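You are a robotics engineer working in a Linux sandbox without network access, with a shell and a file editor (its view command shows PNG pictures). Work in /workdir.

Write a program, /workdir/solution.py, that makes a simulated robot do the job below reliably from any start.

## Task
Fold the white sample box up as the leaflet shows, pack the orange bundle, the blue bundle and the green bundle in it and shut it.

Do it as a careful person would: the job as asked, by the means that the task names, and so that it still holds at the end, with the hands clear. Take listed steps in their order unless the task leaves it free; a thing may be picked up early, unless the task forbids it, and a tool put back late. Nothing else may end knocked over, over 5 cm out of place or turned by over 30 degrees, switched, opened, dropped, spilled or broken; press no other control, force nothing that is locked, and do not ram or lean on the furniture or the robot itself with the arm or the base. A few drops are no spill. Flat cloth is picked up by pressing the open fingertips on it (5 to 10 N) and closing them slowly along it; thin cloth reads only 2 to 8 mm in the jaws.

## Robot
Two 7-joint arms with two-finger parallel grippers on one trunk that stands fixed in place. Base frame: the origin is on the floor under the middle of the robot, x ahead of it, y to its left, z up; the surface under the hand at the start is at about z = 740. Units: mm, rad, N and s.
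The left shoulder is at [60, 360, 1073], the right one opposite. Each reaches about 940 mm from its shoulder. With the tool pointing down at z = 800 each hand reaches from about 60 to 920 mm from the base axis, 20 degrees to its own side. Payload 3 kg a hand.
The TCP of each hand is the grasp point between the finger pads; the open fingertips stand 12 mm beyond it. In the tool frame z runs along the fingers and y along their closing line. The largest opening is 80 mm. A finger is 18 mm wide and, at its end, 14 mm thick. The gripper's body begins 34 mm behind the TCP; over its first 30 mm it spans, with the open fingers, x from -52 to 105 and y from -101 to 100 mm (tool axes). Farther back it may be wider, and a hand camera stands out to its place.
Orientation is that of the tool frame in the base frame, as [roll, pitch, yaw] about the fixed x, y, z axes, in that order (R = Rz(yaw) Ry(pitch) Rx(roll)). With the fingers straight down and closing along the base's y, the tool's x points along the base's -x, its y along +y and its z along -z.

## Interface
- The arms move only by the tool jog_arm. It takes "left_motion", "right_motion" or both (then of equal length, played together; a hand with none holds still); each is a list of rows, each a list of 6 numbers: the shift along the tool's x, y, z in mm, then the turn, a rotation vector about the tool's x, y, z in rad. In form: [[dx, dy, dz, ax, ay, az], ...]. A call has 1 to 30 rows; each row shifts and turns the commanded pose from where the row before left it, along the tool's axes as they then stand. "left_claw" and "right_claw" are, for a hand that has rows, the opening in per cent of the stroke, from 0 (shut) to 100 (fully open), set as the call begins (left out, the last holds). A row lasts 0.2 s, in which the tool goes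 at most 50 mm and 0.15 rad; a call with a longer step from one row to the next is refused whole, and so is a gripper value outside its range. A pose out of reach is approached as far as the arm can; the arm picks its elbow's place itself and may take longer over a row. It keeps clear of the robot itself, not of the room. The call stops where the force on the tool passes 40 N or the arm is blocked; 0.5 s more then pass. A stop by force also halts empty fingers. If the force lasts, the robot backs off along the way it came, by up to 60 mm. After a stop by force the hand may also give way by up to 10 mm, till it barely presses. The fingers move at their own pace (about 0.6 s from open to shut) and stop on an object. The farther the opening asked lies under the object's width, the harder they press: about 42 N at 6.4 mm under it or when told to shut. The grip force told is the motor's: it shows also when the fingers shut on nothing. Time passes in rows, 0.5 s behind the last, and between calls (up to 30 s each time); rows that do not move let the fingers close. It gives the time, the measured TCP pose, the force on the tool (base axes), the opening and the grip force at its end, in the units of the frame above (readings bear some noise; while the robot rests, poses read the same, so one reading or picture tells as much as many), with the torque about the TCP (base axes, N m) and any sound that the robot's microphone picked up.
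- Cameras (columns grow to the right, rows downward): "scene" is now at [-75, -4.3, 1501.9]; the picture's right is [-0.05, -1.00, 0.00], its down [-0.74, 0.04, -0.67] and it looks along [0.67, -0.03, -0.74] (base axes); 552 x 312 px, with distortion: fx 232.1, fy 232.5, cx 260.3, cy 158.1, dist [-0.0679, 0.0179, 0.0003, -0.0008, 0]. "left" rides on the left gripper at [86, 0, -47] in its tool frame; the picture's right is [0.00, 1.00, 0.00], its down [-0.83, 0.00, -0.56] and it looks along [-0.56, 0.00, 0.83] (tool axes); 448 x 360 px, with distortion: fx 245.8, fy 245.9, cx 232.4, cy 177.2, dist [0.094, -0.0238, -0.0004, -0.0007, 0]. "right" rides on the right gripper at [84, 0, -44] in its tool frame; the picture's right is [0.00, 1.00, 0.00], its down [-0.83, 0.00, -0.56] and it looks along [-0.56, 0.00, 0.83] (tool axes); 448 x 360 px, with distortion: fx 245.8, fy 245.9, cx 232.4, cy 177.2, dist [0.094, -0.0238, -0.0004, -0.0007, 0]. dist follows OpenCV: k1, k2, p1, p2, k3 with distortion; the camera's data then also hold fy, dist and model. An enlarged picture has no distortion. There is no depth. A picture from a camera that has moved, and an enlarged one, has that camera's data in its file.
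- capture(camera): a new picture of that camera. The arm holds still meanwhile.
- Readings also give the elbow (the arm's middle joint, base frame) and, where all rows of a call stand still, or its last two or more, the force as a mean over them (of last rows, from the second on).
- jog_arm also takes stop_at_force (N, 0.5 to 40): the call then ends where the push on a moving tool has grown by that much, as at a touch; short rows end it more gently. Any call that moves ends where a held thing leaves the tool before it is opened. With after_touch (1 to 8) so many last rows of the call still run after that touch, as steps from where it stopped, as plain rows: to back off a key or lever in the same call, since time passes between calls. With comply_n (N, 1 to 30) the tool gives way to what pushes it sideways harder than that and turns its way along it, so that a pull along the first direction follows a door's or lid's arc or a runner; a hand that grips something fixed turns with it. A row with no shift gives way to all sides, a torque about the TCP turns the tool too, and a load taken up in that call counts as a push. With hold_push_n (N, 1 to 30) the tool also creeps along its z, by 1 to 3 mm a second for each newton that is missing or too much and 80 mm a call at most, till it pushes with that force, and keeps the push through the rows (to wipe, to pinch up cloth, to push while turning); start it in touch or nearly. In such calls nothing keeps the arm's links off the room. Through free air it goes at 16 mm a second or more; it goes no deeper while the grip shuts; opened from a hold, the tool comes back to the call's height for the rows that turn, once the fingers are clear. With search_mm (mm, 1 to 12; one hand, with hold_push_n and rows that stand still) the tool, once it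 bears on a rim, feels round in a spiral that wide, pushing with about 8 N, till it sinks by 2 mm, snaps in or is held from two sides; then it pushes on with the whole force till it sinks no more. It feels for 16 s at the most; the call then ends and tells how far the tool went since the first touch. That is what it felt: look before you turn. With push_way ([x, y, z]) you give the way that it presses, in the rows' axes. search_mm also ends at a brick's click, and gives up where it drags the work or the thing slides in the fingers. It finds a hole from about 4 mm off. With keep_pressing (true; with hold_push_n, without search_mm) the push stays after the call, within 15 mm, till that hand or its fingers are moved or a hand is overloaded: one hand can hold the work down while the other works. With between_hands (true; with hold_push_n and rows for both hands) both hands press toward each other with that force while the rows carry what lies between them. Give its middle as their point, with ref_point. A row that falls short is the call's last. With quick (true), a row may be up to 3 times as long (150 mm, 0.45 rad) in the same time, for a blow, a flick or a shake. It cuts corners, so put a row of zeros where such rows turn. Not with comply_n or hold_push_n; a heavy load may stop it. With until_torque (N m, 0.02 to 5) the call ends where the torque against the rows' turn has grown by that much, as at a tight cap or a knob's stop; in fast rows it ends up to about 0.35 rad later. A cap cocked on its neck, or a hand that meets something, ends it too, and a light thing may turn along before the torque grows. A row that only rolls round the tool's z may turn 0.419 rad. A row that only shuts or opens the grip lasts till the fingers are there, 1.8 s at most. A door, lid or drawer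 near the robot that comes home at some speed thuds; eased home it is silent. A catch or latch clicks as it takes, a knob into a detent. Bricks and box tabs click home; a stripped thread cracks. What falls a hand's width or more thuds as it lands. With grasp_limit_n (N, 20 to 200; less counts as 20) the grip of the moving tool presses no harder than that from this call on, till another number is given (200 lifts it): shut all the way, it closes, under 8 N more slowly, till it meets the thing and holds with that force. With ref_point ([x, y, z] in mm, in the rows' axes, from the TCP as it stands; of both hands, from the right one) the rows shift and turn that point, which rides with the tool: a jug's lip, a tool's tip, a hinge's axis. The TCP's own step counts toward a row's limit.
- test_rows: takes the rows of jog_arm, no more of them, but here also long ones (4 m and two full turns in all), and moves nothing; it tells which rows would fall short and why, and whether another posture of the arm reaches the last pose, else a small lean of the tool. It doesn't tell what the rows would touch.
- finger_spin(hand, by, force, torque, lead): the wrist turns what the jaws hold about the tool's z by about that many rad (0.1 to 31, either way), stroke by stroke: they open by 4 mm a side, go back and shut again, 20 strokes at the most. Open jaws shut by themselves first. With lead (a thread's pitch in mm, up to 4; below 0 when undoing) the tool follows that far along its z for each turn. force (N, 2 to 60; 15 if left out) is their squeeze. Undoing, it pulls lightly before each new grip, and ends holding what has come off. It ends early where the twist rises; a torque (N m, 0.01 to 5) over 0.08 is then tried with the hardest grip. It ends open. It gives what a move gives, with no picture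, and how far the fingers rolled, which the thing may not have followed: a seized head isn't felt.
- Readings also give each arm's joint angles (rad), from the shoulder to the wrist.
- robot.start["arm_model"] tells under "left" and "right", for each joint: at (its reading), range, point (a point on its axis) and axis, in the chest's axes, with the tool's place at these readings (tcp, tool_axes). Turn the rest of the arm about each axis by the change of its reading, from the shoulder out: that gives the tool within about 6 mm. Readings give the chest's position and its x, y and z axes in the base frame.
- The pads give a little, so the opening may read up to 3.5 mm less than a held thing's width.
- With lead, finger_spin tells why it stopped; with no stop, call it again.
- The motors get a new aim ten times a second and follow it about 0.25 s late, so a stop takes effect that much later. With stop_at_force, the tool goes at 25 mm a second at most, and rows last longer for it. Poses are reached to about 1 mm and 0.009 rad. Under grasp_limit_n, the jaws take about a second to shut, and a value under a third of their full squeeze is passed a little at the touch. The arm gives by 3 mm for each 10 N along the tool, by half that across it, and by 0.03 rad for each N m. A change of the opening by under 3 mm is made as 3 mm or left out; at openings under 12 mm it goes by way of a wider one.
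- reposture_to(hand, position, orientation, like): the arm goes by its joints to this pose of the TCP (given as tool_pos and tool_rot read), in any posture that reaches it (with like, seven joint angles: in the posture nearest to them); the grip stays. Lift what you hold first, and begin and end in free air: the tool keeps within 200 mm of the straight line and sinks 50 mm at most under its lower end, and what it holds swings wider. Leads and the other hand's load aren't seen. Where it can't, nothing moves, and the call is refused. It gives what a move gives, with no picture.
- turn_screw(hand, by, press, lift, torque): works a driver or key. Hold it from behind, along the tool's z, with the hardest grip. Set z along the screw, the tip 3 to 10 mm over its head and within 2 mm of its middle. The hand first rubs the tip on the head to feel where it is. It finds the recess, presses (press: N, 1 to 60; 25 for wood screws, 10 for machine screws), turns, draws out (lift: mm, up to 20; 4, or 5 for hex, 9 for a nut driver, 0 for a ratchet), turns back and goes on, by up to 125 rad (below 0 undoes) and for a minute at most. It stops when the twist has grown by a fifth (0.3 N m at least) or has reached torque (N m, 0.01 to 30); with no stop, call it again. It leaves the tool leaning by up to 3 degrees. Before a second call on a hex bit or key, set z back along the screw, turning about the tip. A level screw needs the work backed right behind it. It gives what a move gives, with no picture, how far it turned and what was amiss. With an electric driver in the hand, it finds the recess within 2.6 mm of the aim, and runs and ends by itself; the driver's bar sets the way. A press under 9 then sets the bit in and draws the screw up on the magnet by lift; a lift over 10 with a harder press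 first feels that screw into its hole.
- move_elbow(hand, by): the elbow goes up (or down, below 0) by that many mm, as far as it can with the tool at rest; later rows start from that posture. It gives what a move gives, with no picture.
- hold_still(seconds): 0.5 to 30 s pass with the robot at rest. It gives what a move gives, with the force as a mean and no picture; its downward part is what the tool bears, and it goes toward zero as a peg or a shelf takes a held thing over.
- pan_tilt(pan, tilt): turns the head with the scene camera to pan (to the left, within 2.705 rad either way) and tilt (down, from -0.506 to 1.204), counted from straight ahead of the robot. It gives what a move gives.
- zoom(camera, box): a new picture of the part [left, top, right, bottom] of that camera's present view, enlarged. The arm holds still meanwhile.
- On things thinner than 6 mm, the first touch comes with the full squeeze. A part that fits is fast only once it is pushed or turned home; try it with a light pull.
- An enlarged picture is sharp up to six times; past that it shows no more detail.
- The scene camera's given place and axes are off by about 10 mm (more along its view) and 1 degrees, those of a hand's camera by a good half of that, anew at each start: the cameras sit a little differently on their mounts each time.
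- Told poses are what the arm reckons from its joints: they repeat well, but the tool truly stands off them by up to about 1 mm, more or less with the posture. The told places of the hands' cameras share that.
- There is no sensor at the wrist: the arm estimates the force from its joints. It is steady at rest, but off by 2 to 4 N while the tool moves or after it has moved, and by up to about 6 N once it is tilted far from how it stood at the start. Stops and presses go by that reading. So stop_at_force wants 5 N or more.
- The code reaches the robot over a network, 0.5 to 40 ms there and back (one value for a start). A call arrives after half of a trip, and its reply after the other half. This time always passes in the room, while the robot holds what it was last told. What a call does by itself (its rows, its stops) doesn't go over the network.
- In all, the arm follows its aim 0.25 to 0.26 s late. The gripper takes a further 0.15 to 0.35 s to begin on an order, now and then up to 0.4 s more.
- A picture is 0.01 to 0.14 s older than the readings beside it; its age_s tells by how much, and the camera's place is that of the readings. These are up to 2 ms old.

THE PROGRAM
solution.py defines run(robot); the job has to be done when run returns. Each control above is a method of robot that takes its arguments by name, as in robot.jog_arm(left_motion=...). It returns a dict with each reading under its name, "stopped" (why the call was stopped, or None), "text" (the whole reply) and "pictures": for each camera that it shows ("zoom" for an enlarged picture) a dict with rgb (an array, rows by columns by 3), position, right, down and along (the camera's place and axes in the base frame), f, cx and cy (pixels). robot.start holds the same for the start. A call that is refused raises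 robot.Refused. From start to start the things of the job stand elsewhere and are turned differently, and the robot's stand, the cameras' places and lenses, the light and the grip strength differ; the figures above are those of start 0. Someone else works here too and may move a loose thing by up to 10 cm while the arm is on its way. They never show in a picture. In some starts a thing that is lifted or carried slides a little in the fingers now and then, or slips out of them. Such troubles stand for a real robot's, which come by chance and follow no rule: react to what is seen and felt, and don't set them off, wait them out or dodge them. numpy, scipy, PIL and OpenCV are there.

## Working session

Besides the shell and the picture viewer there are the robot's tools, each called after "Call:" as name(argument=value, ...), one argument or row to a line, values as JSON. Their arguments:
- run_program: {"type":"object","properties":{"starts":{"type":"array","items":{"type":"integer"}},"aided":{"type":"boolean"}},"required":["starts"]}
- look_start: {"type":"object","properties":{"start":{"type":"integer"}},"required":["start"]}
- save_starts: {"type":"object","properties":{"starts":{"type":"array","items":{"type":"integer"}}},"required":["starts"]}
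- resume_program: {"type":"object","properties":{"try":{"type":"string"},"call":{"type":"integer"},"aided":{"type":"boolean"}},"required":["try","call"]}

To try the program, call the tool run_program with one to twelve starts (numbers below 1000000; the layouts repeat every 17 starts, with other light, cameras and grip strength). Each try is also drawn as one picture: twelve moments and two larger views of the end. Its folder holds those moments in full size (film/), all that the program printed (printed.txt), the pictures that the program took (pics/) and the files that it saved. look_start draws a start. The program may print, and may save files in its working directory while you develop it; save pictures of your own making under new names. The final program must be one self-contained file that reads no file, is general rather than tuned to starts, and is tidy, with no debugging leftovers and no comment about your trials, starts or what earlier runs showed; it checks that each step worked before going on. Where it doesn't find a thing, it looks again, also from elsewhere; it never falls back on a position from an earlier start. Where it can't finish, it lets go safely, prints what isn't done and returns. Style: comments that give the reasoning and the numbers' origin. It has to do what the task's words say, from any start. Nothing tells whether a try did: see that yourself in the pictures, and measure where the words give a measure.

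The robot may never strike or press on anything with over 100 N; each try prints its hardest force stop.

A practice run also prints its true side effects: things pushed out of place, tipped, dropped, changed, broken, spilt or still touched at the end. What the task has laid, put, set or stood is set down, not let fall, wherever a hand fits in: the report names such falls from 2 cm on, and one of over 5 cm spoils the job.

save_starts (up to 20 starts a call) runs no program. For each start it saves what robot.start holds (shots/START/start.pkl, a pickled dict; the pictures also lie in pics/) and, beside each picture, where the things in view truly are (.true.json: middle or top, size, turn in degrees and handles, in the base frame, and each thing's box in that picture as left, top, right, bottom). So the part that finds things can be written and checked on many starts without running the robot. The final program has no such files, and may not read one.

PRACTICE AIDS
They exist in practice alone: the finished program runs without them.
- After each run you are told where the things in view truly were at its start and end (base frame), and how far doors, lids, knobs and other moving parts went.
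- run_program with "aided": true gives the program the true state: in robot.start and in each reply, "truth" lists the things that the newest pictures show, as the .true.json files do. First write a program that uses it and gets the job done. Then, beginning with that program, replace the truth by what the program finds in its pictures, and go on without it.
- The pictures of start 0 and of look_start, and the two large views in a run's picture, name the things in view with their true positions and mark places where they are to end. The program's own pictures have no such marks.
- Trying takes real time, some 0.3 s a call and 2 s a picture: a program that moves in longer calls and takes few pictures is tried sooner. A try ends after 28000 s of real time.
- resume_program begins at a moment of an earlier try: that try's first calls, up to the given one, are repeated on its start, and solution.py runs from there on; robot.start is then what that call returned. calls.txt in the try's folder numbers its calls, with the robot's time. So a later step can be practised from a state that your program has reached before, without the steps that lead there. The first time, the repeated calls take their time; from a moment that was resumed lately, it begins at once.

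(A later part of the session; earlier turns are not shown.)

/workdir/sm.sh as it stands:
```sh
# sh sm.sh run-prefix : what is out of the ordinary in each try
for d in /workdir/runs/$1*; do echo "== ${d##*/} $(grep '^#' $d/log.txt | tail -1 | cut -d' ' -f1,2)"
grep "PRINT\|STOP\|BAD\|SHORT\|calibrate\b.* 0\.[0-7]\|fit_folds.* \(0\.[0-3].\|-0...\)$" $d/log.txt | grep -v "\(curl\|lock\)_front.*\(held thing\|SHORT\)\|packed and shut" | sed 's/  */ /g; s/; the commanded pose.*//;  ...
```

Call:
run_program(
  starts=[1020,1021,1023,1024,1025,1026,1027,1028,1029,1030],
  aided=true,
)

```text
start 1020: the program ran to its end; ended at 624 s after 404 calls; force stops 0; side effects: none; picture: runs/083_start1020/film.png
truly, at the start (base frame, mm): white sample box middle [571.0, -52.0, 741.0], turned -90.0 degrees; orange bundle middle [721.0, 168.0, 748.0], turned 3.0 degrees; white sample box inside top [573.0, -52.0, 743.0], turned -90.0 degrees; blue bundle middle [612.0, -315.0, 748.0], turned 14.0 degrees; green bundle middle [671.0, 251.0, 748.0], turned 5.0 degrees; white sample box left back ear middle [658.0, 101.0, 741.0], turned to 0.0 degrees (shut 90.0, open 0.0); white sample box left side middle [571.0, 101.0, 741.0], turned to 0.0 degrees (shut 90.0, open 0.0); black thumb nut middle [650.0, 358.0, 747.0], turned -90.0 degrees; white sample box left lid wing middle [745.0, 90.0, 741.0], turned to 0.0 degrees (shut 90.0, open 0.0); white sample box right front ear middle [484.0, -205.0, 741.0], turned to -0.0 degrees (shut 90.0, open 0.0); black thumb nut middle [720.0, 358.0, 747.0], turned -90.0 degrees; white sample box right side middle [571.0, -205.0, 741.0], turned to 0.0 degrees (shut 90.0, open 0.0); black thumb nut middle [790.0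, 358.0, 747.0], turned -90.0 degrees; white sample box front wall middle [483.0, -52.0, 741.0], turned to -0.0 degrees (shut 90.0, open 0.0); white sample box right back ear middle [659.0, -205.0, 741.0], turned to 0.0 degrees (shut 90.0, open 0.0); white sample box left front ear middle [483.0, 101.0, 741.0], turned to -0.0 degrees (shut 90.0, open 0.0)
truly, at the end (base frame, mm): white sample box middle [526.0, -56.0, 741.0], turned -88.0 degrees; orange bundle middle [528.0, -55.0, 751.0], turned -88.0 degrees; white sample box inside top [527.0, -56.0, 743.0], turned -88.0 degrees; blue bundle middle [529.0, -56.0, 767.0], turned 92.0 degrees; green bundle middle [531.0, -56.0, 783.0], turned -88.0 degrees; scrap tray middle [540.0, 460.0, 752.0], turned -90.0 degrees; wire staple middle [600.0, -405.0, 757.0], turned -90.0 degrees; wire staple middle [645.0, -405.0, 757.0], turned -90.0 degrees; black thumb nut middle [650.0, 358.0, 747.0], turned -90.0 degrees; wire staple middle [690.0, -405.0, 757.0], turned -90.0 degrees; notched rail middle [570.0, -605.0, 753.0], turned -90.0 degrees; white sample box right lid wing middle [534.0, -176.0, 775.0], turned to 95.1 degrees (shut 90.0, open 0.0); white sample box right side middle [530.0, -182.0, 768.0], turned to 90.0 degrees (shut 90.0, open 0.0); clamp bar middle [720.0, 415.0, 744.0], turned 0.0 degrees; black thumb nut middle [720.0, 358.0, 747.0], turned -90.0 degrees; white sample box right front ear middle [471.0, -155.0, 768.0], turned to 89.6 degrees (shut 90.0, open 0.0)
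truly, parts that move: white sample box left back ear turns from 90 (shut) to 0 (open) degrees: 0 at the start, -61.9 to 148.7 on the way, 89.5 at the end; white sample box left side turns from 90 (shut) to 0 (open) degrees: 0 at the start, 0 to 155.8 on the way, 90.6 at the end; white sample box left lid wing turns from 90 (shut) to 0 (open) degrees: 0 at the start, 0 to 163.2 on the way, 96.5 at the end; white sample box right front ear turns from 90 (shut) to 0 (open) degrees: -0 at the start, -56.3 to 147.7 on the way, 89.6 at the end; white sample box right side turns from 90 (shut) to 0 (open) degrees: 0 at the start, 0 to 154.1 on the way, 90 at the end; white sample box front wall turns from 90 (shut) to 0 (open) degrees: -0 at the start, -0 to 90.7 on the way, 89.5 at the end; white sample box right back ear turns from 90 (shut) to 0 (open) degrees: 0 at the start, -56.2 to 148.4 on the way, 89.5 at the end; white sample box left front ear turns from 90 (shut) to 0 (open) degrees: -0 at the start, -61.9 to 146.5 on the way, 89.6 at the end
The box is folded, packed and shut.

start 1021: the program ran to its end; ended at 661 s after 425 calls; force stops 0; side effects: none; picture: runs/083_start1021/film.png
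truly, at the start (base frame, mm): white sample box middle [582.0, -143.0, 741.0], turned -95.0 degrees; orange bundle middle [574.0, 111.0, 748.0], turned 1.0 degrees; white sample box inside top [584.0, -143.0, 743.0], turned -95.0 degrees; blue bundle middle [593.0, -362.0, 748.0], turned -171.0 degrees; green bundle middle [601.0, 189.0, 748.0], turned 3.0 degrees; white sample box right side middle [569.0, -296.0, 741.0], turned to 0.0 degrees (shut 90.0, open 0.0); white sample box right back ear middle [657.0, -303.0, 741.0], turned to 0.0 degrees (shut 90.0, open 0.0); wire staple middle [595.0, -455.0, 757.0], turned -90.0 degrees; wire staple middle [640.0, -455.0, 757.0], turned -90.0 degrees; wire staple middle [550.0, -455.0, 757.0], turned -90.0 degrees; white sample box left front ear middle [508.0, 17.0, 741.0], turned to -0.0 degrees (shut 90.0, open 0.0); white sample box right front ear middle [482.0, -288.0, 741.0], turned to -0.0 degrees (shut 90.0, open 0.0); white sample box right lid wing middle [744.0, -299.0, 741.0], turned to 0.0 degrees (shut 90.0, open 0.0); white sample box left side middle [595.0, 10.0, 741.0], turned to 0.0 degrees (shut 90.0, open 0.0); white sample box back wall middle [670.0, -151.0, 741.0], turned to -0.0 degrees (shut 90.0, open 0.0); white sample box front wall middle [494.0, -136.0, 741.0], turned to -0.0 degrees (shut 90.0, open 0.0)
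truly, at the end (base frame, mm): white sample box middle [524.0, -38.0, 741.0], turned -89.0 degrees; orange bundle middle [527.0, -39.0, 751.0], turned -89.0 degrees; white sample box inside top [526.0, -38.0, 743.0], turned -89.0 degrees; blue bundle middle [527.0, -39.0, 767.0], turned -89.0 degrees; green bundle middle [529.0, -39.0, 783.0], turned -89.0 degrees; wire staple middle [550.0, -455.0, 757.0], turned -90.0 degrees; scrap tray middle [490.0, 410.0, 752.0], turned -90.0 degrees; wire staple middle [595.0, -455.0, 757.0], turned -90.0 degrees; wire staple middle [640.0, -455.0, 757.0], turned -90.0 degrees; black thumb nut middle [600.0, 308.0, 747.0], turned -90.0 degrees; clamp bar middle [670.0, 365.0, 744.0], turned 0.0 degrees; long squeegee middle [663.0, 540.0, 768.0], turned -90.0 degrees; black thumb nut middle [670.0, 308.0, 747.0], turned -90.0 degrees; notched rail middle [520.0, -655.0, 753.0], turned -90.0 degrees; white sample box right side middle [526.0, -165.0, 768.0], turned to 90.5 degrees (shut 90.0, open 0.0); white sample box right lid wing middle [530.0, -158.0, 776.0], turned to 96.4 degrees (shut 90.0, open 0.0)
truly, parts that move: white sample box right side turns from 90 (shut) to 0 (open) degrees: 0 at the start, 0 to 156.7 on the way, 90.5 at the end; white sample box right back ear turns from 90 (shut) to 0 (open) degrees: 0 at the start, -64.7 to 149.9 on the way, 89.5 at the end; white sample box left front ear turns from 90 (shut) to 0 (open) degrees: -0 at the start, -57.4 to 148.5 on the way, 89.6 at the end; white sample box right front ear turns from 90 (shut) to 0 (open) degrees: -0 at the start, -64.8 to 146 on the way, 89.6 at the end; white sample box right lid wing turns from 90 (shut) to 0 (open) degrees: 0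 at the start, 0 to 164.1 on the way, 96.4 at the end; white sample box left side turns from 90 (shut) to 0 (open) degrees: 0 at the start, 0 to 154.4 on the way, 90.2 at the end; white sample box back wall turns from 90 (shut) to 0 (open) degrees: -0 at the start, -0.5 to 90.5 on the way, 87.6 at the end; white sample box front wall turns from 90 (shut) to 0 (open) degrees: -0 at the start, -0.1 to 90.8 on the way, 89.5 at the end
The box is folded, packed and shut.

start 1023: the program ran to its end; ended at 670 s after 431 calls; force stops 0; side effects: none; picture: runs/083_start1023/film.png
truly, at the start (base frame, mm): white sample box middle [587.0, -117.0, 741.0], turned -90.0 degrees; orange bundle middle [646.0, 127.0, 748.0], turned 2.0 degrees; white sample box inside top [589.0, -117.0, 743.0], turned -90.0 degrees; blue bundle middle [599.0, -349.0, 748.0], turned -161.0 degrees; green bundle middle [756.0, 216.0, 748.0], turned 0.0 degrees; white sample box right front ear middle [500.0, -270.0, 741.0], turned to -0.0 degrees (shut 90.0, open 0.0); white sample box right side middle [587.0, -270.0, 741.0], turned to 0.0 degrees (shut 90.0, open 0.0); wire staple middle [600.0, -455.0, 757.0], turned -90.0 degrees; wire staple middle [645.0, -455.0, 757.0], turned -90.0 degrees; white sample box right back ear middle [675.0, -270.0, 741.0], turned to 0.0 degrees (shut 90.0, open 0.0); wire staple middle [690.0, -455.0, 757.0], turned -90.0 degrees; white sample box front wall middle [499.0, -117.0, 741.0], turned to -0.0 degrees (shut 90.0, open 0.0); white sample box wall top middle [469.0, -117.0, 741.0], turned to -0.0 degrees (shut 90.0, open 0.0); white sample box inner wall middle [440.0, -117.0, 741.0], turned to -0.0 degrees (shut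 90.0, open 0.0); black thumb nut middle [650.0, 308.0, 747.0], turned -90.0 degrees; white sample box left side middle [587.0, 36.0, 741.0], turned to 0.0 degrees (shut 90.0, open 0.0)
truly, at the end (base frame, mm): white sample box middle [527.0, -40.0, 741.0], turned -87.0 degrees; orange bundle middle [529.0, -40.0, 751.0], turned -86.0 degrees; white sample box inside top [529.0, -40.0, 743.0], turned -87.0 degrees; blue bundle middle [529.0, -40.0, 767.0], turned -86.0 degrees; green bundle middle [529.0, -40.0, 783.0], turned -87.0 degrees; scrap tray middle [540.0, 410.0, 752.0], turned -90.0 degrees; wire staple middle [600.0, -455.0, 757.0], turned -90.0 degrees; wire staple middle [645.0, -455.0, 757.0], turned -90.0 degrees; wire staple middle [690.0, -455.0, 757.0], turned -90.0 degrees; black thumb nut middle [650.0, 308.0, 747.0], turned -90.0 degrees; clamp bar middle [720.0, 365.0, 744.0], turned 0.0 degrees; white sample box right side middle [535.0, -166.0, 768.0], turned to 90.3 degrees (shut 90.0, open 0.0); white sample box right lid wing middle [538.0, -160.0, 775.0], turned to 94.6 degrees (shut 90.0, open 0.0); notched rail middle [570.0, -655.0, 753.0], turned -90.0 degrees; long squeegee middle [713.0, 540.0, 768.0], turned -90.0 degrees; new rubber middle [534.0, 675.0, 744.0], turned -90.0 degrees
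truly, parts that move: white sample box right front ear turns from 90 (shut) to 0 (open) degrees: -0 at the start, -58.2 to 147.6 on the way, 89.6 at the end; white sample box right side turns from 90 (shut) to 0 (open) degrees: 0 at the start, 0 to 154.7 on the way, 90.3 at the end; white sample box right back ear turns from 90 (shut) to 0 (open) degrees: 0 at the start, -58.2 to 147.7 on the way, 89.5 at the end; white sample box front wall turns from 90 (shut) to 0 (open) degrees: -0 at the start, -0.1 to 90.7 on the way, 89.5 at the end; white sample box wall top turns from 90 (shut) to 0 (open) degrees: -0 at the start, -0 to 98.7 on the way, 81.4 at the end; white sample box inner wall turns from 90 (shut) to 0 (open) degrees: -0 at the start, -0 to 110.2 on the way, 97.7 at the end; white sample box left side turns from 90 (shut) to 0 (open) degrees: 0 at the start, 0 to 154.9 on the way, 90.4 at the end; white sample box left lid wing turns from 90 (shut) to 0 (open) degrees: 0 at the start, 0 to 161.8 on the way, 95.4 at the end
The box is folded, packed and shut.

start 1024: the program ran to its end; ended at 652 s after 421 calls; force stops 0; side effects: none; picture: runs/083_start1024/film.png
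truly, at the start (base frame, mm): white sample box middle [563.0, -58.0, 741.0], turned -84.0 degrees; orange bundle middle [602.0, 170.0, 748.0], turned 177.0 degrees; white sample box inside top [565.0, -58.0, 743.0], turned -84.0 degrees; blue bundle middle [670.0, -310.0, 748.0], turned 167.0 degrees; green bundle middle [691.0, 268.0, 748.0], turned 175.0 degrees; white sample box right side middle [580.0, -210.0, 741.0], turned to 0.0 degrees (shut 90.0, open 0.0); white sample box right front ear middle [493.0, -220.0, 741.0], turned to -0.0 degrees (shut 90.0, open 0.0); white sample box right back ear middle [667.0, -200.0, 741.0], turned to 0.0 degrees (shut 90.0, open 0.0); wire staple middle [550.0, -405.0, 757.0], turned -90.0 degrees; wire staple middle [595.0, -405.0, 757.0], turned -90.0 degrees; wire staple middle [640.0, -405.0, 757.0], turned -90.0 degrees; white sample box front wall middle [475.0, -68.0, 741.0], turned to -0.0 degrees (shut 90.0, open 0.0); white sample box wall top middle [446.0, -71.0, 741.0], turned to -0.0 degrees (shut 90.0, open 0.0); white sample box right lid wing middle [752.0, -179.0, 741.0], turned to 0.0 degrees (shut 90.0, open 0.0); white sample box back wall middle [651.0, -48.0, 741.0], turned to -0.0 degrees (shut 90.0, open 0.0); white sample box inner wall middle [417.0, -74.0, 741.0], turned to -0.0 degrees (shut 90.0, open 0.0)
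truly, at the end (base frame, mm): white sample box middle [528.0, -52.0, 741.0], turned -88.0 degrees; orange bundle middle [533.0, -51.0, 751.0], turned 92.0 degrees; white sample box inside top [529.0, -52.0, 743.0], turned -88.0 degrees; blue bundle middle [530.0, -52.0, 767.0], turned -88.0 degrees; green bundle middle [531.0, -53.0, 783.0], turned 92.0 degrees; wire staple middle [550.0, -405.0, 757.0], turned -90.0 degrees; wire staple middle [595.0, -405.0, 757.0], turned -90.0 degrees; scrap tray middle [490.0, 460.0, 752.0], turned -90.0 degrees; wire staple middle [640.0, -405.0, 757.0], turned -90.0 degrees; black thumb nut middle [600.0, 358.0, 747.0], turned -90.0 degrees; clamp bar middle [670.0, 415.0, 744.0], turned 0.0 degrees; notched rail middle [520.0, -605.0, 753.0], turned -90.0 degrees; black thumb nut middle [670.0, 358.0, 747.0], turned -90.0 degrees; white sample box right lid wing middle [537.0, -172.0, 776.0], turned to 95.5 degrees (shut 90.0, open 0.0); white sample box right side middle [533.0, -178.0, 768.0], turned to 90.1 degrees (shut 90.0, open 0.0); long squeegee middle [663.0, 590.0, 768.0], turned -90.0 degrees
truly, parts that move: white sample box right side turns from 90 (shut) to 0 (open) degrees: 0 at the start, 0 to 154.9 on the way, 90.1 at the end; white sample box right front ear turns from 90 (shut) to 0 (open) degrees: -0 at the start, -59 to 146 on the way, 89.6 at the end; white sample box right back ear turns from 90 (shut) to 0 (open) degrees: 0 at the start, -59 to 150.3 on the way, 89.5 at the end; white sample box front wall turns from 90 (shut) to 0 (open) degrees: -0 at the start, -0 to 91.1 on the way, 89.5 at the end; white sample box wall top turns from 90 (shut) to 0 (open) degrees: -0 at the start, -0 to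 97.3 on the way, 81.9 at the end; white sample box right lid wing turns from 90 (shut) to 0 (open) degrees: 0 at the start, 0 to 162.5 on the way, 95.5 at the end; white sample box back wall turns from 90 (shut) to 0 (open) degrees: -0 at the start, -0.5 to 90.5 on the way, 87.6 at the end; white sample box inner wall turns from 90 (shut) to 0 (open) degrees: -0 at the start, -0 to 111 on the way, 97.2 at the end
The box is folded, packed and shut.

start 1025: the program ran to its end; ended at 661 s after 423 calls; force stops 0; side effects: none; picture: runs/083_start1025/film.png
truly, at the start (base frame, mm): white sample box middle [582.0, -170.0, 741.0], turned -68.0 degrees; orange bundle middle [711.0, 88.0, 748.0], turned -170.0 degrees; white sample box inside top [583.0, -169.0, 743.0], turned -68.0 degrees; blue bundle middle [679.0, -400.0, 748.0], turned 2.0 degrees; green bundle middle [680.0, 182.0, 748.0], turned 0.0 degrees; white sample box inner wall middle [445.0, -224.0, 741.0], turned to -0.0 degrees (shut 90.0, open 0.0); white sample box wall top middle [472.0, -214.0, 741.0], turned to -0.0 degrees (shut 90.0, open 0.0); white sample box front wall middle [500.0, -203.0, 741.0], turned to -0.0 degrees (shut 90.0, open 0.0); white sample box right front ear middle [557.0, -345.0, 741.0], turned to -0.0 degrees (shut 90.0, open 0.0); white sample box right side middle [638.0, -312.0, 741.0], turned to 0.0 degrees (shut 90.0, open 0.0); white sample box left side middle [525.0, -28.0, 741.0], turned to 0.0 degrees (shut 90.0, open 0.0); wire staple middle [600.0, -505.0, 757.0], turned -90.0 degrees; white sample box left back ear middle [607.0, 4.0, 741.0], turned to 0.0 degrees (shut 90.0, open 0.0); black thumb nut middle [650.0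, 258.0, 747.0], turned -90.0 degrees; white sample box left front ear middle [444.0, -60.0, 741.0], turned to -0.0 degrees (shut 90.0, open 0.0); white sample box back wall middle [664.0, -138.0, 741.0], turned to -0.0 degrees (shut 90.0, open 0.0)
truly, at the end (base frame, mm): white sample box middle [527.0, -39.0, 741.0], turned -88.0 degrees; orange bundle middle [529.0, -39.0, 751.0], turned 92.0 degrees; white sample box inside top [528.0, -39.0, 743.0], turned -88.0 degrees; blue bundle middle [528.0, -38.0, 767.0], turned 92.0 degrees; green bundle middle [530.0, -38.0, 783.0], turned -88.0 degrees; scrap tray middle [540.0, 360.0, 752.0], turned -90.0 degrees; wire staple middle [600.0, -505.0, 757.0], turned -90.0 degrees; wire staple middle [645.0, -505.0, 757.0], turned -90.0 degrees; wire staple middle [690.0, -505.0, 757.0], turned -90.0 degrees; new rubber middle [534.0, 625.0, 744.0], turned -90.0 degrees; black thumb nut middle [650.0, 258.0, 747.0], turned -90.0 degrees; long squeegee middle [713.0, 490.0, 768.0], turned -90.0 degrees; white sample box right side middle [531.0, -165.0, 768.0], turned to 90.2 degrees (shut 90.0, open 0.0); white sample box right lid wing middle [535.0, -158.0, 776.0], turned to 96.1 degrees (shut 90.0, open 0.0); clamp bar middle [720.0, 315.0, 744.0], turned 0.0 degrees; white sample box right front ear middle [472.0, -138.0, 768.0], turned to 89.6 degrees (shut 90.0, open 0.0)
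truly, parts that move: white sample box inner wall turns from 90 (shut) to 0 (open) degrees: -0 at the start, -0 to 111.7 on the way, 98.9 at the end; white sample box wall top turns from 90 (shut) to 0 (open) degrees: -0 at the start, -0 to 98.7 on the way, 80.2 at the end; white sample box front wall turns from 90 (shut) to 0 (open) degrees: -0 at the start, -0.1 to 90.7 on the way, 89.5 at the end; white sample box right front ear turns from 90 (shut) to 0 (open) degrees: -0 at the start, -60.2 to 147.5 on the way, 89.6 at the end; white sample box right side turns from 90 (shut) to 0 (open) degrees: 0 at the start, 0 to 155.2 on the way, 90.2 at the end; white sample box left side turns from 90 (shut) to 0 (open) degrees: 0 at the start, 0 to 154.6 on the way, 90.3 at the end; white sample box left back ear turns from 90 (shut) to 0 (open) degrees: 0 at the start, -57.9 to 147.6 on the way, 89.5 at the end; white sample box left front ear turns from 90 (shut) to 0 (open) degrees: -0 at the start, -57.9 to 147.2 on the way, 89.6 at the end
The box is folded, packed and shut.

start 1026: the program ran to its end; ended at 638 s after 410 calls; force stops 0; side effects: none; picture: runs/083_start1026/film.png
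truly, at the start (base frame, mm): white sample box middle [573.0, -62.0, 741.0], turned -100.0 degrees; orange bundle middle [696.0, 187.0, 748.0], turned -5.0 degrees; white sample box inside top [574.0, -62.0, 743.0], turned -100.0 degrees; blue bundle middle [650.0, -310.0, 748.0], turned 6.0 degrees; green bundle middle [618.0, 280.0, 748.0], turned -10.0 degrees; wire staple middle [595.0, -405.0, 757.0], turned -90.0 degrees; wire staple middle [640.0, -405.0, 757.0], turned -90.0 degrees; wire staple middle [550.0, -405.0, 757.0], turned -90.0 degrees; white sample box right back ear middle [632.0, -227.0, 741.0], turned to 0.0 degrees (shut 90.0, open 0.0); white sample box right side middle [546.0, -212.0, 741.0], turned to 0.0 degrees (shut 90.0, open 0.0); white sample box right lid wing middle [720.0, -231.0, 741.0], turned to 0.0 degrees (shut 90.0, open 0.0); white sample box right front ear middle [460.0, -197.0, 741.0], turned to -0.0 degrees (shut 90.0, open 0.0); black thumb nut middle [670.0, 358.0, 747.0], turned -90.0 degrees; black thumb nut middle [600.0, 358.0, 747.0], turned -90.0 degrees; white sample box left side middle [599.0, 89.0, 741.0], turned to 0.0 degrees (shut 90.0, open 0.0); black thumb nut middle [740.0, 358.0, 747.0], turned -90.0 degrees
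truly, at the end (base frame, mm): white sample box middle [524.0, -53.0, 741.0], turned -87.0 degrees; orange bundle middle [527.0, -54.0, 751.0], turned -87.0 degrees; white sample box inside top [526.0, -53.0, 743.0], turned -87.0 degrees; blue bundle middle [528.0, -53.0, 767.0], turned 93.0 degrees; wire staple middle [550.0, -405.0, 757.0], turned -90.0 degrees; scrap tray middle [490.0, 460.0, 752.0], turned -90.0 degrees; wire staple middle [595.0, -405.0, 757.0], turned -90.0 degrees; wire staple middle [640.0, -405.0, 757.0], turned -90.0 degrees; black thumb nut middle [600.0, 358.0, 747.0], turned -90.0 degrees; clamp bar middle [670.0, 415.0, 744.0], turned 0.0 degrees; notched rail middle [520.0, -605.0, 753.0], turned -90.0 degrees; black thumb nut middle [670.0, 358.0, 747.0], turned -90.0 degrees; white sample box right lid wing middle [535.0, -173.0, 776.0], turned to 95.3 degrees (shut 90.0, open 0.0); white sample box right side middle [531.0, -179.0, 768.0], turned to 90.4 degrees (shut 90.0, open 0.0); long squeegee middle [663.0, 590.0, 768.0], turned -90.0 degrees; white sample box right front ear middle [471.0, -153.0, 768.0], turned to 89.6 degrees (shut 90.0, open 0.0)
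truly, parts that move: white sample box right back ear turns from 90 (shut) to 0 (open) degrees: 0 at the start, -60 to 148.6 on the way, 89.5 at the end; white sample box right side turns from 90 (shut) to 0 (open) degrees: 0 at the start, 0 to 155.2 on the way, 90.4 at the end; white sample box right lid wing turns from 90 (shut) to 0 (open) degrees: 0 at the start, 0 to 162.3 on the way, 95.3 at the end; white sample box right front ear turns from 90 (shut) to 0 (open) degrees: -0 at the start, -60.1 to 147.5 on the way, 89.6 at the end; white sample box left side turns from 90 (shut) to 0 (open) degrees: 0 at the start, 0 to 156 on the way, 90.2 at the end; white sample box left lid wing turns from 90 (shut) to 0 (open) degrees: 0 at the start, 0 to 162.9 on the way, 95.9 at the end; white sample box left back ear turns from 90 (shut) to 0 (open) degrees: 0 at the start, -62.5 to 147.8 on the way, 89.5 at the end; white sample box lid turns from 90 (shut) to 0 (open) degrees: -0 at the start, -0 to 91.7 on the way, 91.7 at the end
While trying to pack the green bundle: stopped in row 4 (left hand): the held thing left the tool; the commanded pose is now the measured one
The box is folded, packed and shut.

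start 1027: the program ran to its end; ended at 643 s after 413 calls; force stops 0; side effects: none; picture: runs/083_start1027/film.png
truly, at the start (base frame, mm): white sample box middle [555.0, -131.0, 741.0], turned -82.0 degrees; orange bundle middle [649.0, 108.0, 748.0], turned -4.0 degrees; white sample box inside top [556.0, -131.0, 743.0], turned -82.0 degrees; blue bundle middle [706.0, -346.0, 748.0], turned -6.0 degrees; green bundle middle [559.0, 197.0, 748.0], turned -5.0 degrees; white sample box left side middle [533.0, 21.0, 741.0], turned to 0.0 degrees (shut 90.0, open 0.0); white sample box left back ear middle [619.0, 33.0, 741.0], turned to 0.0 degrees (shut 90.0, open 0.0); white sample box left front ear middle [446.0, 8.0, 741.0], turned to -0.0 degrees (shut 90.0, open 0.0); black thumb nut middle [600.0, 308.0, 747.0], turned -90.0 degrees; black thumb nut middle [670.0, 308.0, 747.0], turned -90.0 degrees; white sample box left lid wing middle [707.0, 34.0, 741.0], turned to 0.0 degrees (shut 90.0, open 0.0); white sample box right side middle [577.0, -282.0, 741.0], turned to 0.0 degrees (shut 90.0, open 0.0); white sample box right front ear middle [490.0, -295.0, 741.0], turned to -0.0 degrees (shut 90.0, open 0.0); wire staple middle [550.0, -455.0, 757.0], turned -90.0 degrees; wire staple middle [595.0, -455.0, 757.0], turned -90.0 degrees; wire staple middle [640.0, -455.0, 757.0], turned -90.0 degrees
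truly, at the end (base frame, mm): white sample box middle [521.0, -60.0, 741.0], turned -87.0 degrees; orange bundle middle [522.0, -60.0, 751.0], turned -87.0 degrees; white sample box inside top [523.0, -60.0, 743.0], turned -87.0 degrees; blue bundle middle [520.0, -60.0, 767.0], turned 93.0 degrees; green bundle middle [523.0, -61.0, 783.0], turned -87.0 degrees; wire staple middle [550.0, -455.0, 757.0], turned -90.0 degrees; scrap tray middle [490.0, 410.0, 752.0], turned -90.0 degrees; wire staple middle [595.0, -455.0, 757.0], turned -90.0 degrees; wire staple middle [640.0, -455.0, 757.0], turned -90.0 degrees; black thumb nut middle [600.0, 308.0, 747.0], turned -90.0 degrees; clamp bar middle [670.0, 365.0, 744.0], turned 0.0 degrees; long squeegee middle [663.0, 540.0, 768.0], turned -90.0 degrees; black thumb nut middle [670.0, 308.0, 747.0], turned -90.0 degrees; white sample box right side middle [529.0, -186.0, 768.0], turned to 90.3 degrees (shut 90.0, open 0.0); white sample box right lid wing middle [533.0, -180.0, 776.0], turned to 96.5 degrees (shut 90.0, open 0.0); notched rail middle [520.0, -655.0, 753.0], turned -90.0 degrees
truly, parts that move: white sample box left side turns from 90 (shut) to 0 (open) degrees: 0 at the start, 0 to 155.4 on the way, 90.1 at the end; white sample box left back ear turns from 90 (shut) to 0 (open) degrees: 0 at the start, -60.7 to 149.9 on the way, 89.5 at the end; white sample box left front ear turns from 90 (shut) to 0 (open) degrees: -0 at the start, -60.8 to 146.7 on the way, 89.6 at the end; white sample box left lid wing turns from 90 (shut) to 0 (open) degrees: 0 at the start, 0 to 163 on the way, 96 at the end; white sample box right side turns from 90 (shut) to 0 (open) degrees: 0 at the start, 0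 to 155.7 on the way, 90.3 at the end; white sample box right front ear turns from 90 (shut) to 0 (open) degrees: -0 at the start, -61.7 to 145.2 on the way, 89.6 at the end; white sample box right back ear turns from 90 (shut) to 0 (open) degrees: 0 at the start, -61.7 to 149.5 on the way, 89.5 at the end; white sample box lid turns from 90 (shut) to 0 (open) degrees: -0 at the start, -0 to 92.1 on the way, 92.1 at the end
The box is folded, packed and shut.

start 1028: the program ran to its end; ended at 643 s after 412 calls; force stops 0; side effects: none; picture: runs/083_start1028/film.png
truly, at the start (base frame, mm): white sample box middle [546.0, -51.0, 741.0], turned -97.0 degrees; orange bundle middle [668.0, 173.0, 748.0], turned -4.0 degrees; white sample box inside top [547.0, -51.0, 743.0], turned -97.0 degrees; blue bundle middle [583.0, -313.0, 748.0], turned -5.0 degrees; green bundle middle [594.0, 245.0, 748.0], turned -3.0 degrees; black thumb nut middle [600.0, 358.0, 747.0], turned -90.0 degrees; white sample box left side middle [565.0, 101.0, 741.0], turned to 0.0 degrees (shut 90.0, open 0.0); white sample box left front ear middle [478.0, 112.0, 741.0], turned to -0.0 degrees (shut 90.0, open 0.0); white sample box right back ear middle [613.0, -214.0, 741.0], turned to 0.0 degrees (shut 90.0, open 0.0); white sample box right side middle [526.0, -203.0, 741.0], turned to 0.0 degrees (shut 90.0, open 0.0); black thumb nut middle [670.0, 358.0, 747.0], turned -90.0 degrees; white sample box left back ear middle [652.0, 90.0, 741.0], turned to 0.0 degrees (shut 90.0, open 0.0); white sample box right lid wing middle [700.0, -213.0, 741.0], turned to 0.0 degrees (shut 90.0, open 0.0); white sample box back wall middle [633.0, -62.0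, 741.0], turned to -0.0 degrees (shut 90.0, open 0.0); white sample box right front ear middle [439.0, -192.0, 741.0], turned to -0.0 degrees (shut 90.0, open 0.0); clamp bar middle [670.0, 415.0, 744.0], turned 0.0 degrees
truly, at the end (base frame, mm): white sample box middle [527.0, -41.0, 741.0], turned -88.0 degrees; orange bundle middle [531.0, -41.0, 751.0], turned -88.0 degrees; white sample box inside top [529.0, -41.0, 743.0], turned -88.0 degrees; blue bundle middle [529.0, -41.0, 767.0], turned 92.0 degrees; green bundle middle [531.0, -42.0, 783.0], turned -88.0 degrees; wire staple middle [550.0, -405.0, 757.0], turned -90.0 degrees; wire staple middle [595.0, -405.0, 757.0], turned -90.0 degrees; scrap tray middle [490.0, 460.0, 752.0], turned -90.0 degrees; black thumb nut middle [600.0, 358.0, 747.0], turned -90.0 degrees; wire staple middle [640.0, -405.0, 757.0], turned -90.0 degrees; clamp bar middle [670.0, 415.0, 744.0], turned 0.0 degrees; notched rail middle [520.0, -605.0, 753.0], turned -90.0 degrees; long squeegee middle [663.0, 590.0, 768.0], turned -90.0 degrees; white sample box right lid wing middle [536.0, -161.0, 777.0], turned to 95.4 degrees (shut 90.0, open 0.0); white sample box right side middle [532.0, -167.0, 768.0], turned to 90.2 degrees (shut 90.0, open 0.0); white sample box right front ear middle [473.0, -140.0, 768.0], turned to 89.6 degrees (shut 90.0, open 0.0)
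truly, parts that move: white sample box left side turns from 90 (shut) to 0 (open) degrees: 0 at the start, 0 to 154.5 on the way, 90.4 at the end; white sample box left front ear turns from 90 (shut) to 0 (open) degrees: -0 at the start, -57.6 to 147.2 on the way, 89.6 at the end; white sample box right back ear turns from 90 (shut) to 0 (open) degrees: 0 at the start, -59.5 to 148.5 on the way, 89.5 at the end; white sample box right side turns from 90 (shut) to 0 (open) degrees: 0 at the start, 0 to 155 on the way, 90.2 at the end; white sample box left back ear turns from 90 (shut) to 0 (open) degrees: 0 at the start, -57.5 to 148.3 on the way, 89.5 at the end; white sample box right lid wing turns from 90 (shut) to 0 (open) degrees: 0 at the start, 0 to 162.3 on the way, 95.4 at the end; white sample box back wall turns from 90 (shut) to 0 (open) degrees: -0 at the start, -1 to 90.5 on the way, 87.5 at the end; white sample box right front ear turns from 90 (shut) to 0 (open) degrees: -0 at the start, -59.5 to 146.6 on the way, 89.6 at the end
The box is folded, packed and shut.

start 1029: the program ran to its end; ended at 689 s after 432 calls; force stops 0; side effects: none; picture: runs/083_start1029/film.png
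truly, at the start (base frame, mm): white sample box middle [592.0, -15.0, 741.0], turned -81.0 degrees; orange bundle middle [609.0, 222.0, 748.0], turned 6.0 degrees; white sample box inside top [594.0, -15.0, 743.0], turned -81.0 degrees; blue bundle middle [688.0, -256.0, 748.0], turned 8.0 degrees; green bundle middle [676.0, 310.0, 748.0], turned -3.0 degrees; white sample box right side middle [615.0, -167.0, 741.0], turned to 0.0 degrees (shut 90.0, open 0.0); white sample box right back ear middle [702.0, -153.0, 741.0], turned to 0.0 degrees (shut 90.0, open 0.0); white sample box right front ear middle [529.0, -180.0, 741.0], turned to -0.0 degrees (shut 90.0, open 0.0); white sample box left back ear middle [655.0, 149.0, 741.0], turned to 0.0 degrees (shut 90.0, open 0.0); wire staple middle [645.0, -355.0, 757.0], turned -90.0 degrees; wire staple middle [600.0, -355.0, 757.0], turned -90.0 degrees; wire staple middle [690.0, -355.0, 757.0], turned -90.0 degrees; black thumb nut middle [650.0, 408.0, 747.0], turned -90.0 degrees; white sample box right lid wing middle [786.0, -129.0, 741.0], turned to 0.0 degrees (shut 90.0, open 0.0); white sample box left side middle [569.0, 136.0, 741.0], turned to 0.0 degrees (shut 90.0, open 0.0); white sample box left lid wing middle [743.0, 151.0, 741.0], turned to 0.0 degrees (shut 90.0, open 0.0)
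truly, at the end (base frame, mm): white sample box middle [523.0, -10.0, 741.0], turned -88.0 degrees; orange bundle middle [525.0, -10.0, 751.0], turned -88.0 degrees; white sample box inside top [524.0, -10.0, 743.0], turned -88.0 degrees; blue bundle middle [525.0, -10.0, 767.0], turned 92.0 degrees; wire staple middle [600.0, -355.0, 757.0], turned -90.0 degrees; scrap tray middle [540.0, 510.0, 752.0], turned -90.0 degrees; wire staple middle [645.0, -355.0, 757.0], turned -90.0 degrees; notched rail middle [570.0, -555.0, 753.0], turned -90.0 degrees; black thumb nut middle [650.0, 408.0, 747.0], turned -90.0 degrees; wire staple middle [690.0, -355.0, 757.0], turned -90.0 degrees; black thumb nut middle [720.0, 408.0, 747.0], turned -90.0 degrees; clamp bar middle [720.0, 465.0, 744.0], turned 0.0 degrees; white sample box right lid wing middle [531.0, -130.0, 777.0], turned to 95.5 degrees (shut 90.0, open 0.0); white sample box right side middle [528.0, -136.0, 768.0], turned to 90.3 degrees (shut 90.0, open 0.0); white sample box left side middle [517.0, 117.0, 768.0], turned to 89.9 degrees (shut 90.0, open 0.0); white sample box left lid wing middle [521.0, 110.0, 777.0], turned to 96.8 degrees (shut 90.0, open 0.0)
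truly, parts that move: white sample box right side turns from 90 (shut) to 0 (open) degrees: 0 at the start, 0 to 154 on the way, 90.3 at the end; white sample box right back ear turns from 90 (shut) to 0 (open) degrees: 0 at the start, -55.8 to 147.4 on the way, 89.5 at the end; white sample box right front ear turns from 90 (shut) to 0 (open) degrees: -0 at the start, -55.9 to 146.4 on the way, 89.6 at the end; white sample box left back ear turns from 90 (shut) to 0 (open) degrees: 0 at the start, -58.1 to 148.2 on the way, 89.5 at the end; white sample box right lid wing turns from 90 (shut) to 0 (open) degrees: 0 at the start, 0 to 161.8 on the way, 95.5 at the end; white sample box left side turns from 90 (shut) to 0 (open) degrees: 0 at the start, 0 to 154.6 on the way, 89.9 at the end; white sample box left lid wing turns from 90 (shut) to 0 (open) degrees: 0 at the start, 0 to 164.1 on the way, 96.8 at the end; white sample box lid turns from 90 (shut) to 0 (open) degrees: -0 at the start, -0 to 90.8 on the way, 90.8 at the end
While trying to pack the green bundle: the fingers met something on the way down to the green bundle
The box is folded, packed and shut.

start 1030: the program ran to its end; ended at 630 s after 401 calls; force stops 0; side effects: none; picture: runs/083_start1030/film.png
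truly, at the start (base frame, mm): white sample box middle [591.0, 33.0, 741.0], turned -94.0 degrees; orange bundle middle [689.0, 269.0, 748.0], turned 0.0 degrees; white sample box inside top [592.0, 33.0, 743.0], turned -94.0 degrees; blue bundle middle [639.0, -231.0, 748.0], turned 1.0 degrees; green bundle middle [686.0, 350.0, 748.0], turned 8.0 degrees; wire staple middle [645.0, -305.0, 757.0], turned -90.0 degrees; wire staple middle [600.0, -305.0, 757.0], turned -90.0 degrees; white sample box right back ear middle [669.0, -125.0, 741.0], turned to 0.0 degrees (shut 90.0, open 0.0); white sample box right side middle [581.0, -120.0, 741.0], turned to 0.0 degrees (shut 90.0, open 0.0); wire staple middle [690.0, -305.0, 757.0], turned -90.0 degrees; white sample box left side middle [600.0, 186.0, 741.0], turned to 0.0 degrees (shut 90.0, open 0.0); white sample box left front ear middle [513.0, 191.0, 741.0], turned to -0.0 degrees (shut 90.0, open 0.0); white sample box right front ear middle [494.0, -114.0, 741.0], turned to -0.0 degrees (shut 90.0, open 0.0); white sample box right lid wing middle [756.0, -118.0, 741.0], turned to 0.0 degrees (shut 90.0, open 0.0); white sample box left back ear middle [687.0, 181.0, 741.0], turned to 0.0 degrees (shut 90.0, open 0.0); black thumb nut middle [650.0, 458.0, 747.0], turned -90.0 degrees
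truly, at the end (base frame, mm): white sample box middle [525.0, 26.0, 741.0], turned -92.0 degrees; orange bundle middle [529.0, 26.0, 751.0], turned -91.0 degrees; white sample box inside top [527.0, 26.0, 743.0], turned -92.0 degrees; blue bundle middle [528.0, 25.0, 767.0], turned 89.0 degrees; notched rail middle [570.0, -505.0, 753.0], turned -90.0 degrees; wire staple middle [600.0, -305.0, 757.0], turned -90.0 degrees; scrap tray middle [540.0, 560.0, 752.0], turned -90.0 degrees; black thumb nut middle [650.0, 458.0, 747.0], turned -90.0 degrees; wire staple middle [645.0, -305.0, 757.0], turned -90.0 degrees; wire staple middle [690.0, -305.0, 757.0], turned -90.0 degrees; black thumb nut middle [720.0, 458.0, 747.0], turned -90.0 degrees; clamp bar middle [720.0, 515.0, 744.0], turned 0.0 degrees; white sample box left side middle [529.0, 152.0, 768.0], turned to 90.6 degrees (shut 90.0, open 0.0); white sample box left lid wing middle [533.0, 146.0, 776.0], turned to 95.7 degrees (shut 90.0, open 0.0); black thumb nut middle [790.0, 458.0, 747.0], turned -90.0 degrees; white sample box left back ear middle [587.0, 121.0, 768.0], turned to 89.5 degrees (shut 90.0, open 0.0)
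truly, parts that move: white sample box right back ear turns from 90 (shut) to 0 (open) degrees: 0 at the start, -62.1 to 149.5 on the way, 89.5 at the end; white sample box right side turns from 90 (shut) to 0 (open) degrees: 0 at the start, 0 to 155.9 on the way, 90.6 at the end; white sample box left side turns from 90 (shut) to 0 (open) degrees: 0 at the start, 0 to 154.5 on the way, 90.6 at the end; white sample box left front ear turns from 90 (shut) to 0 (open) degrees: -0 at the start, -57.7 to 147.5 on the way, 89.6 at the end; white sample box right front ear turns from 90 (shut) to 0 (open) degrees: -0 at the start, -62.2 to 147.6 on the way, 89.6 at the end; white sample box right lid wing turns from 90 (shut) to 0 (open) degrees: 0 at the start, 0 to 163.8 on the way, 96.6 at the end; white sample box left back ear turns from 90 (shut) to 0 (open) degrees: 0 at the start, -57.7 to 149.6 on the way, 89.5 at the end; white sample box left lid wing turns from 90 (shut) to 0 (open) degrees: 0 at the start, 0 to 162.4 on the way, 95.7 at the end
The box is folded, packed and shut.
```

```bash
cd /workdir; ls; wc -l src/*.py; sh sm.sh 083 200 60
```

```text
b.py
bare.py
boxmodel.py
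chk.py
drop.py
e1.py
ed.py
exp.py
exp_scoop.py
fake.py
final.py
last.sh
lb.sh
lg.sh
lg2.sh
lib0.py
mk.sh
mont.py
o2.py
o3.py
off.py
ortho.py
pics
rs.sh
rs2.sh
runs
shots
sm.sh
solution.py
src
src_067
src_079
src_bak
st.py
st2.py
st3.py
st_old.py
start0
survey_drop.py
sw.py
sw2.py
sw3.py
t.py
t1.py
t10.py
t11.py
t12.py
t13.py
t14.py
t15.py
t16.py
t17.py
t2.py
t3.py
t4.py
t5.py
t6.py
t7.py
t8.py
t9.py
v
vt.py
x.py
   77 src/dev.py
  104 src/p1.py
  473 src/p2.py
  229 src/p3.py
  999 src/p4.py
 1882 total
== 083_start1020 #402 t624
 SEE calibrated:910 calibrate [570.8 -52.5 0.1] 0.93
== 083_start1021 #423 t661
 SEE calibrated:910 calibrate [ 580.9 -142.6 -4.9] 0.76
 SEE confirm_box box [ 580.9 -142.5 -4.9] 0.65 err [-2.6 1. 0.1] BAD
 SEE look_at_box box [ 582.2 -142.8 -5.2] 0.95 err [-2.3 0.7 -0.2] BAD
 SEE confirm_box box [ 582.2 -142.1 -5.2] 0.77 err [-2.3 1.4 -0.2] BAD
 SEE look_at_box box [526.2 -93.8 -0. ] 0.84 err [-2.3 1.7 -0. ] BAD
 SEE confirm_box box [526.8 -93.8 -0. ] 0.82 err [-2.7 1.7 -0. ] BAD
 SEE look_at_box box [527. -94.3 -0.1] 0.99 err [-2.5 1.2 -0.1] BAD
 SEE confirm_box box [526.9 -94.3 -0. ] 0.77 err [-2.6 1.2 -0. ] BAD
 SEE look_at_box box [526.1 -94.5 -0.3] 0.92 err [-2.4 1. -0.3] BAD
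 SEE confirm_box box [526.1 -94.4 -0.3] 0.76 err [-2.4 1.1 -0.3] BAD
 SEE look_at_box box [525. -95. 0.1] 0.91 err [-2.5 0.5 0.1] BAD
 SEE look_at_box box [525.2 -94.9 0.1] 0.90 err [-2.3 0.6 0.1] BAD
 SEE confirm_box box [525.2 -95. 0.1] 0.59 err [-2.3 0.5 0.1] BAD
 SEE look_at_box box [524.2 -94.3 0.3] 0.92 err [-2.3 1.2 0.3] BAD
 SEE look_at_box box [524.2 -94.3 0.3] 0.91 err [-2.3 1.2 0.3] BAD
 SEE confirm_box box [524.2 -94.5 0.3] 0.84 err [-2.3 1. 0.3] BAD
 SEE look_at_box box [525.3 -94. 0. ] 0.88 err [-2.2 0.5 0. ] BAD
 SEE look_at_box box [525.2 -94. 0. ] 0.89 err [-2.3 0.5 0. ] BAD
 SEE confirm_box box [526.1 -94.7 -0.1] 0.76 err [-2.4 0.8 -0.1] BAD
 SEE look_at_box box [524.2 -93.7 -1.1] 0.83 err [-2.3 0.8 -0.1] BAD
 SEE confirm_box box [523.5 -93.6 -1.2] 0.53 err [-3. 0.9 -0.2] BAD
 SEE confirm_box box [524.1 -93.5 -1. ] 0.60 err [-2.4 1. 0. ] BAD
 SEE confirm_box box [523.9 -93.9 -1.2] 0.58 err [-2.6 0.6 -0.2] BAD
#364 t562 descend:1140 l F[0 1 2] d[ 2. 1. -1.3] o43.8 gr=(531,-95,783,-91,0) STOP stopped in row 2 (left hand): the force on the tool changed by as much as was asked
 SEE confirm_box box [524.1 -93.8 -0.9] 0.44 err [-2.4 0.7 0.1] BAD
== 083_start1023 #429 t670
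 SEE calibrated:910 calibrate [ 587.4 -117.1 0.1] 0.91
#329 t522 descend:1140 l F[-1 3 2] d[-0.6 -0.4 -1.2] o43.5 or=(528,-109,755,-91,0) STOP stopped in row 3 (left hand): the force on the tool changed by as much as was asked
== 083_start1024 #419 t652
== 083_start1025 #421 t661
== 083_start1026 #408 t638
#341 t534 move_bundle:1197 l F[0 2 3] d[109.5 308.8 0.2] o2.6 gr=(617,275,748,-10,0) STOP stopped in row 4 (left hand): the held thing left the tool
PRINT While trying to pack the green bundle: stopped in row 4 (left hand): the held thing left the tool
== 083_start1027 #411 t643
 SEE look_at_box box [ 553.1 -131.1 8.2] 1.00 err [-2.4 0.4 0.2] BAD
 SEE confirm_box box [ 553. -131.1 8.2] 0.55 err [-2.5 0.4 0.2] BAD
 SEE look_at_box box [ 527.1 -105.5 0.1] 0.85 err [-2.4 1. 0.1] BAD
 SEE confirm_box box [ 527.1 -105.5 0.1] 0.73 err [-2.4 1. 0.1] BAD
 SEE confirm_box box [ 528.3 -106.6 0.1] 0.77 err [-2.2 -0.1 0.1] BAD
 SEE confirm_box box [524.8 -64.5 0.3] 0.67 err [-2.7 -0. 0.3] BAD
 SEE look_at_box box [520.9 -65. 0.1] 0.96 err [-2.6 -0.5 0.1] BAD
 SEE look_at_box box [521.3 -65.1 0.1] 0.95 err [-2.2 -0.6 0.1] BAD
 SEE look_at_box box [522.2 -64.4 -0.1] 0.89 err [-2.3 0.1 -0.1] BAD
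 SEE look_at_box box [522.3 -64.4 -0.1] 0.89 err [-2.2 0.1 -0.1] BAD
 SEE look_at_box box [524.1 -65.4 0. ] 0.89 err [-2.4 0.1 0. ] BAD
 SEE look_at_box box [524. -65.5 0. ] 0.85 err [-2.5 -0. 0. ] BAD
== 083_start1028 #410 t643
== 083_start1029 #430 t689
#364 t580 descend:1140 l F[-3 -1 10] d[ 1.2 -0.9 11.3] o60.6 gr=(629,257,748,-2,0) STOP stopped in row 1 (left hand): the force on the tool changed by as much as was asked
PRINT While trying to pack the green bundle: the fingers met something on the way down to the green bundle
== 083_start1030 #399 t630
```

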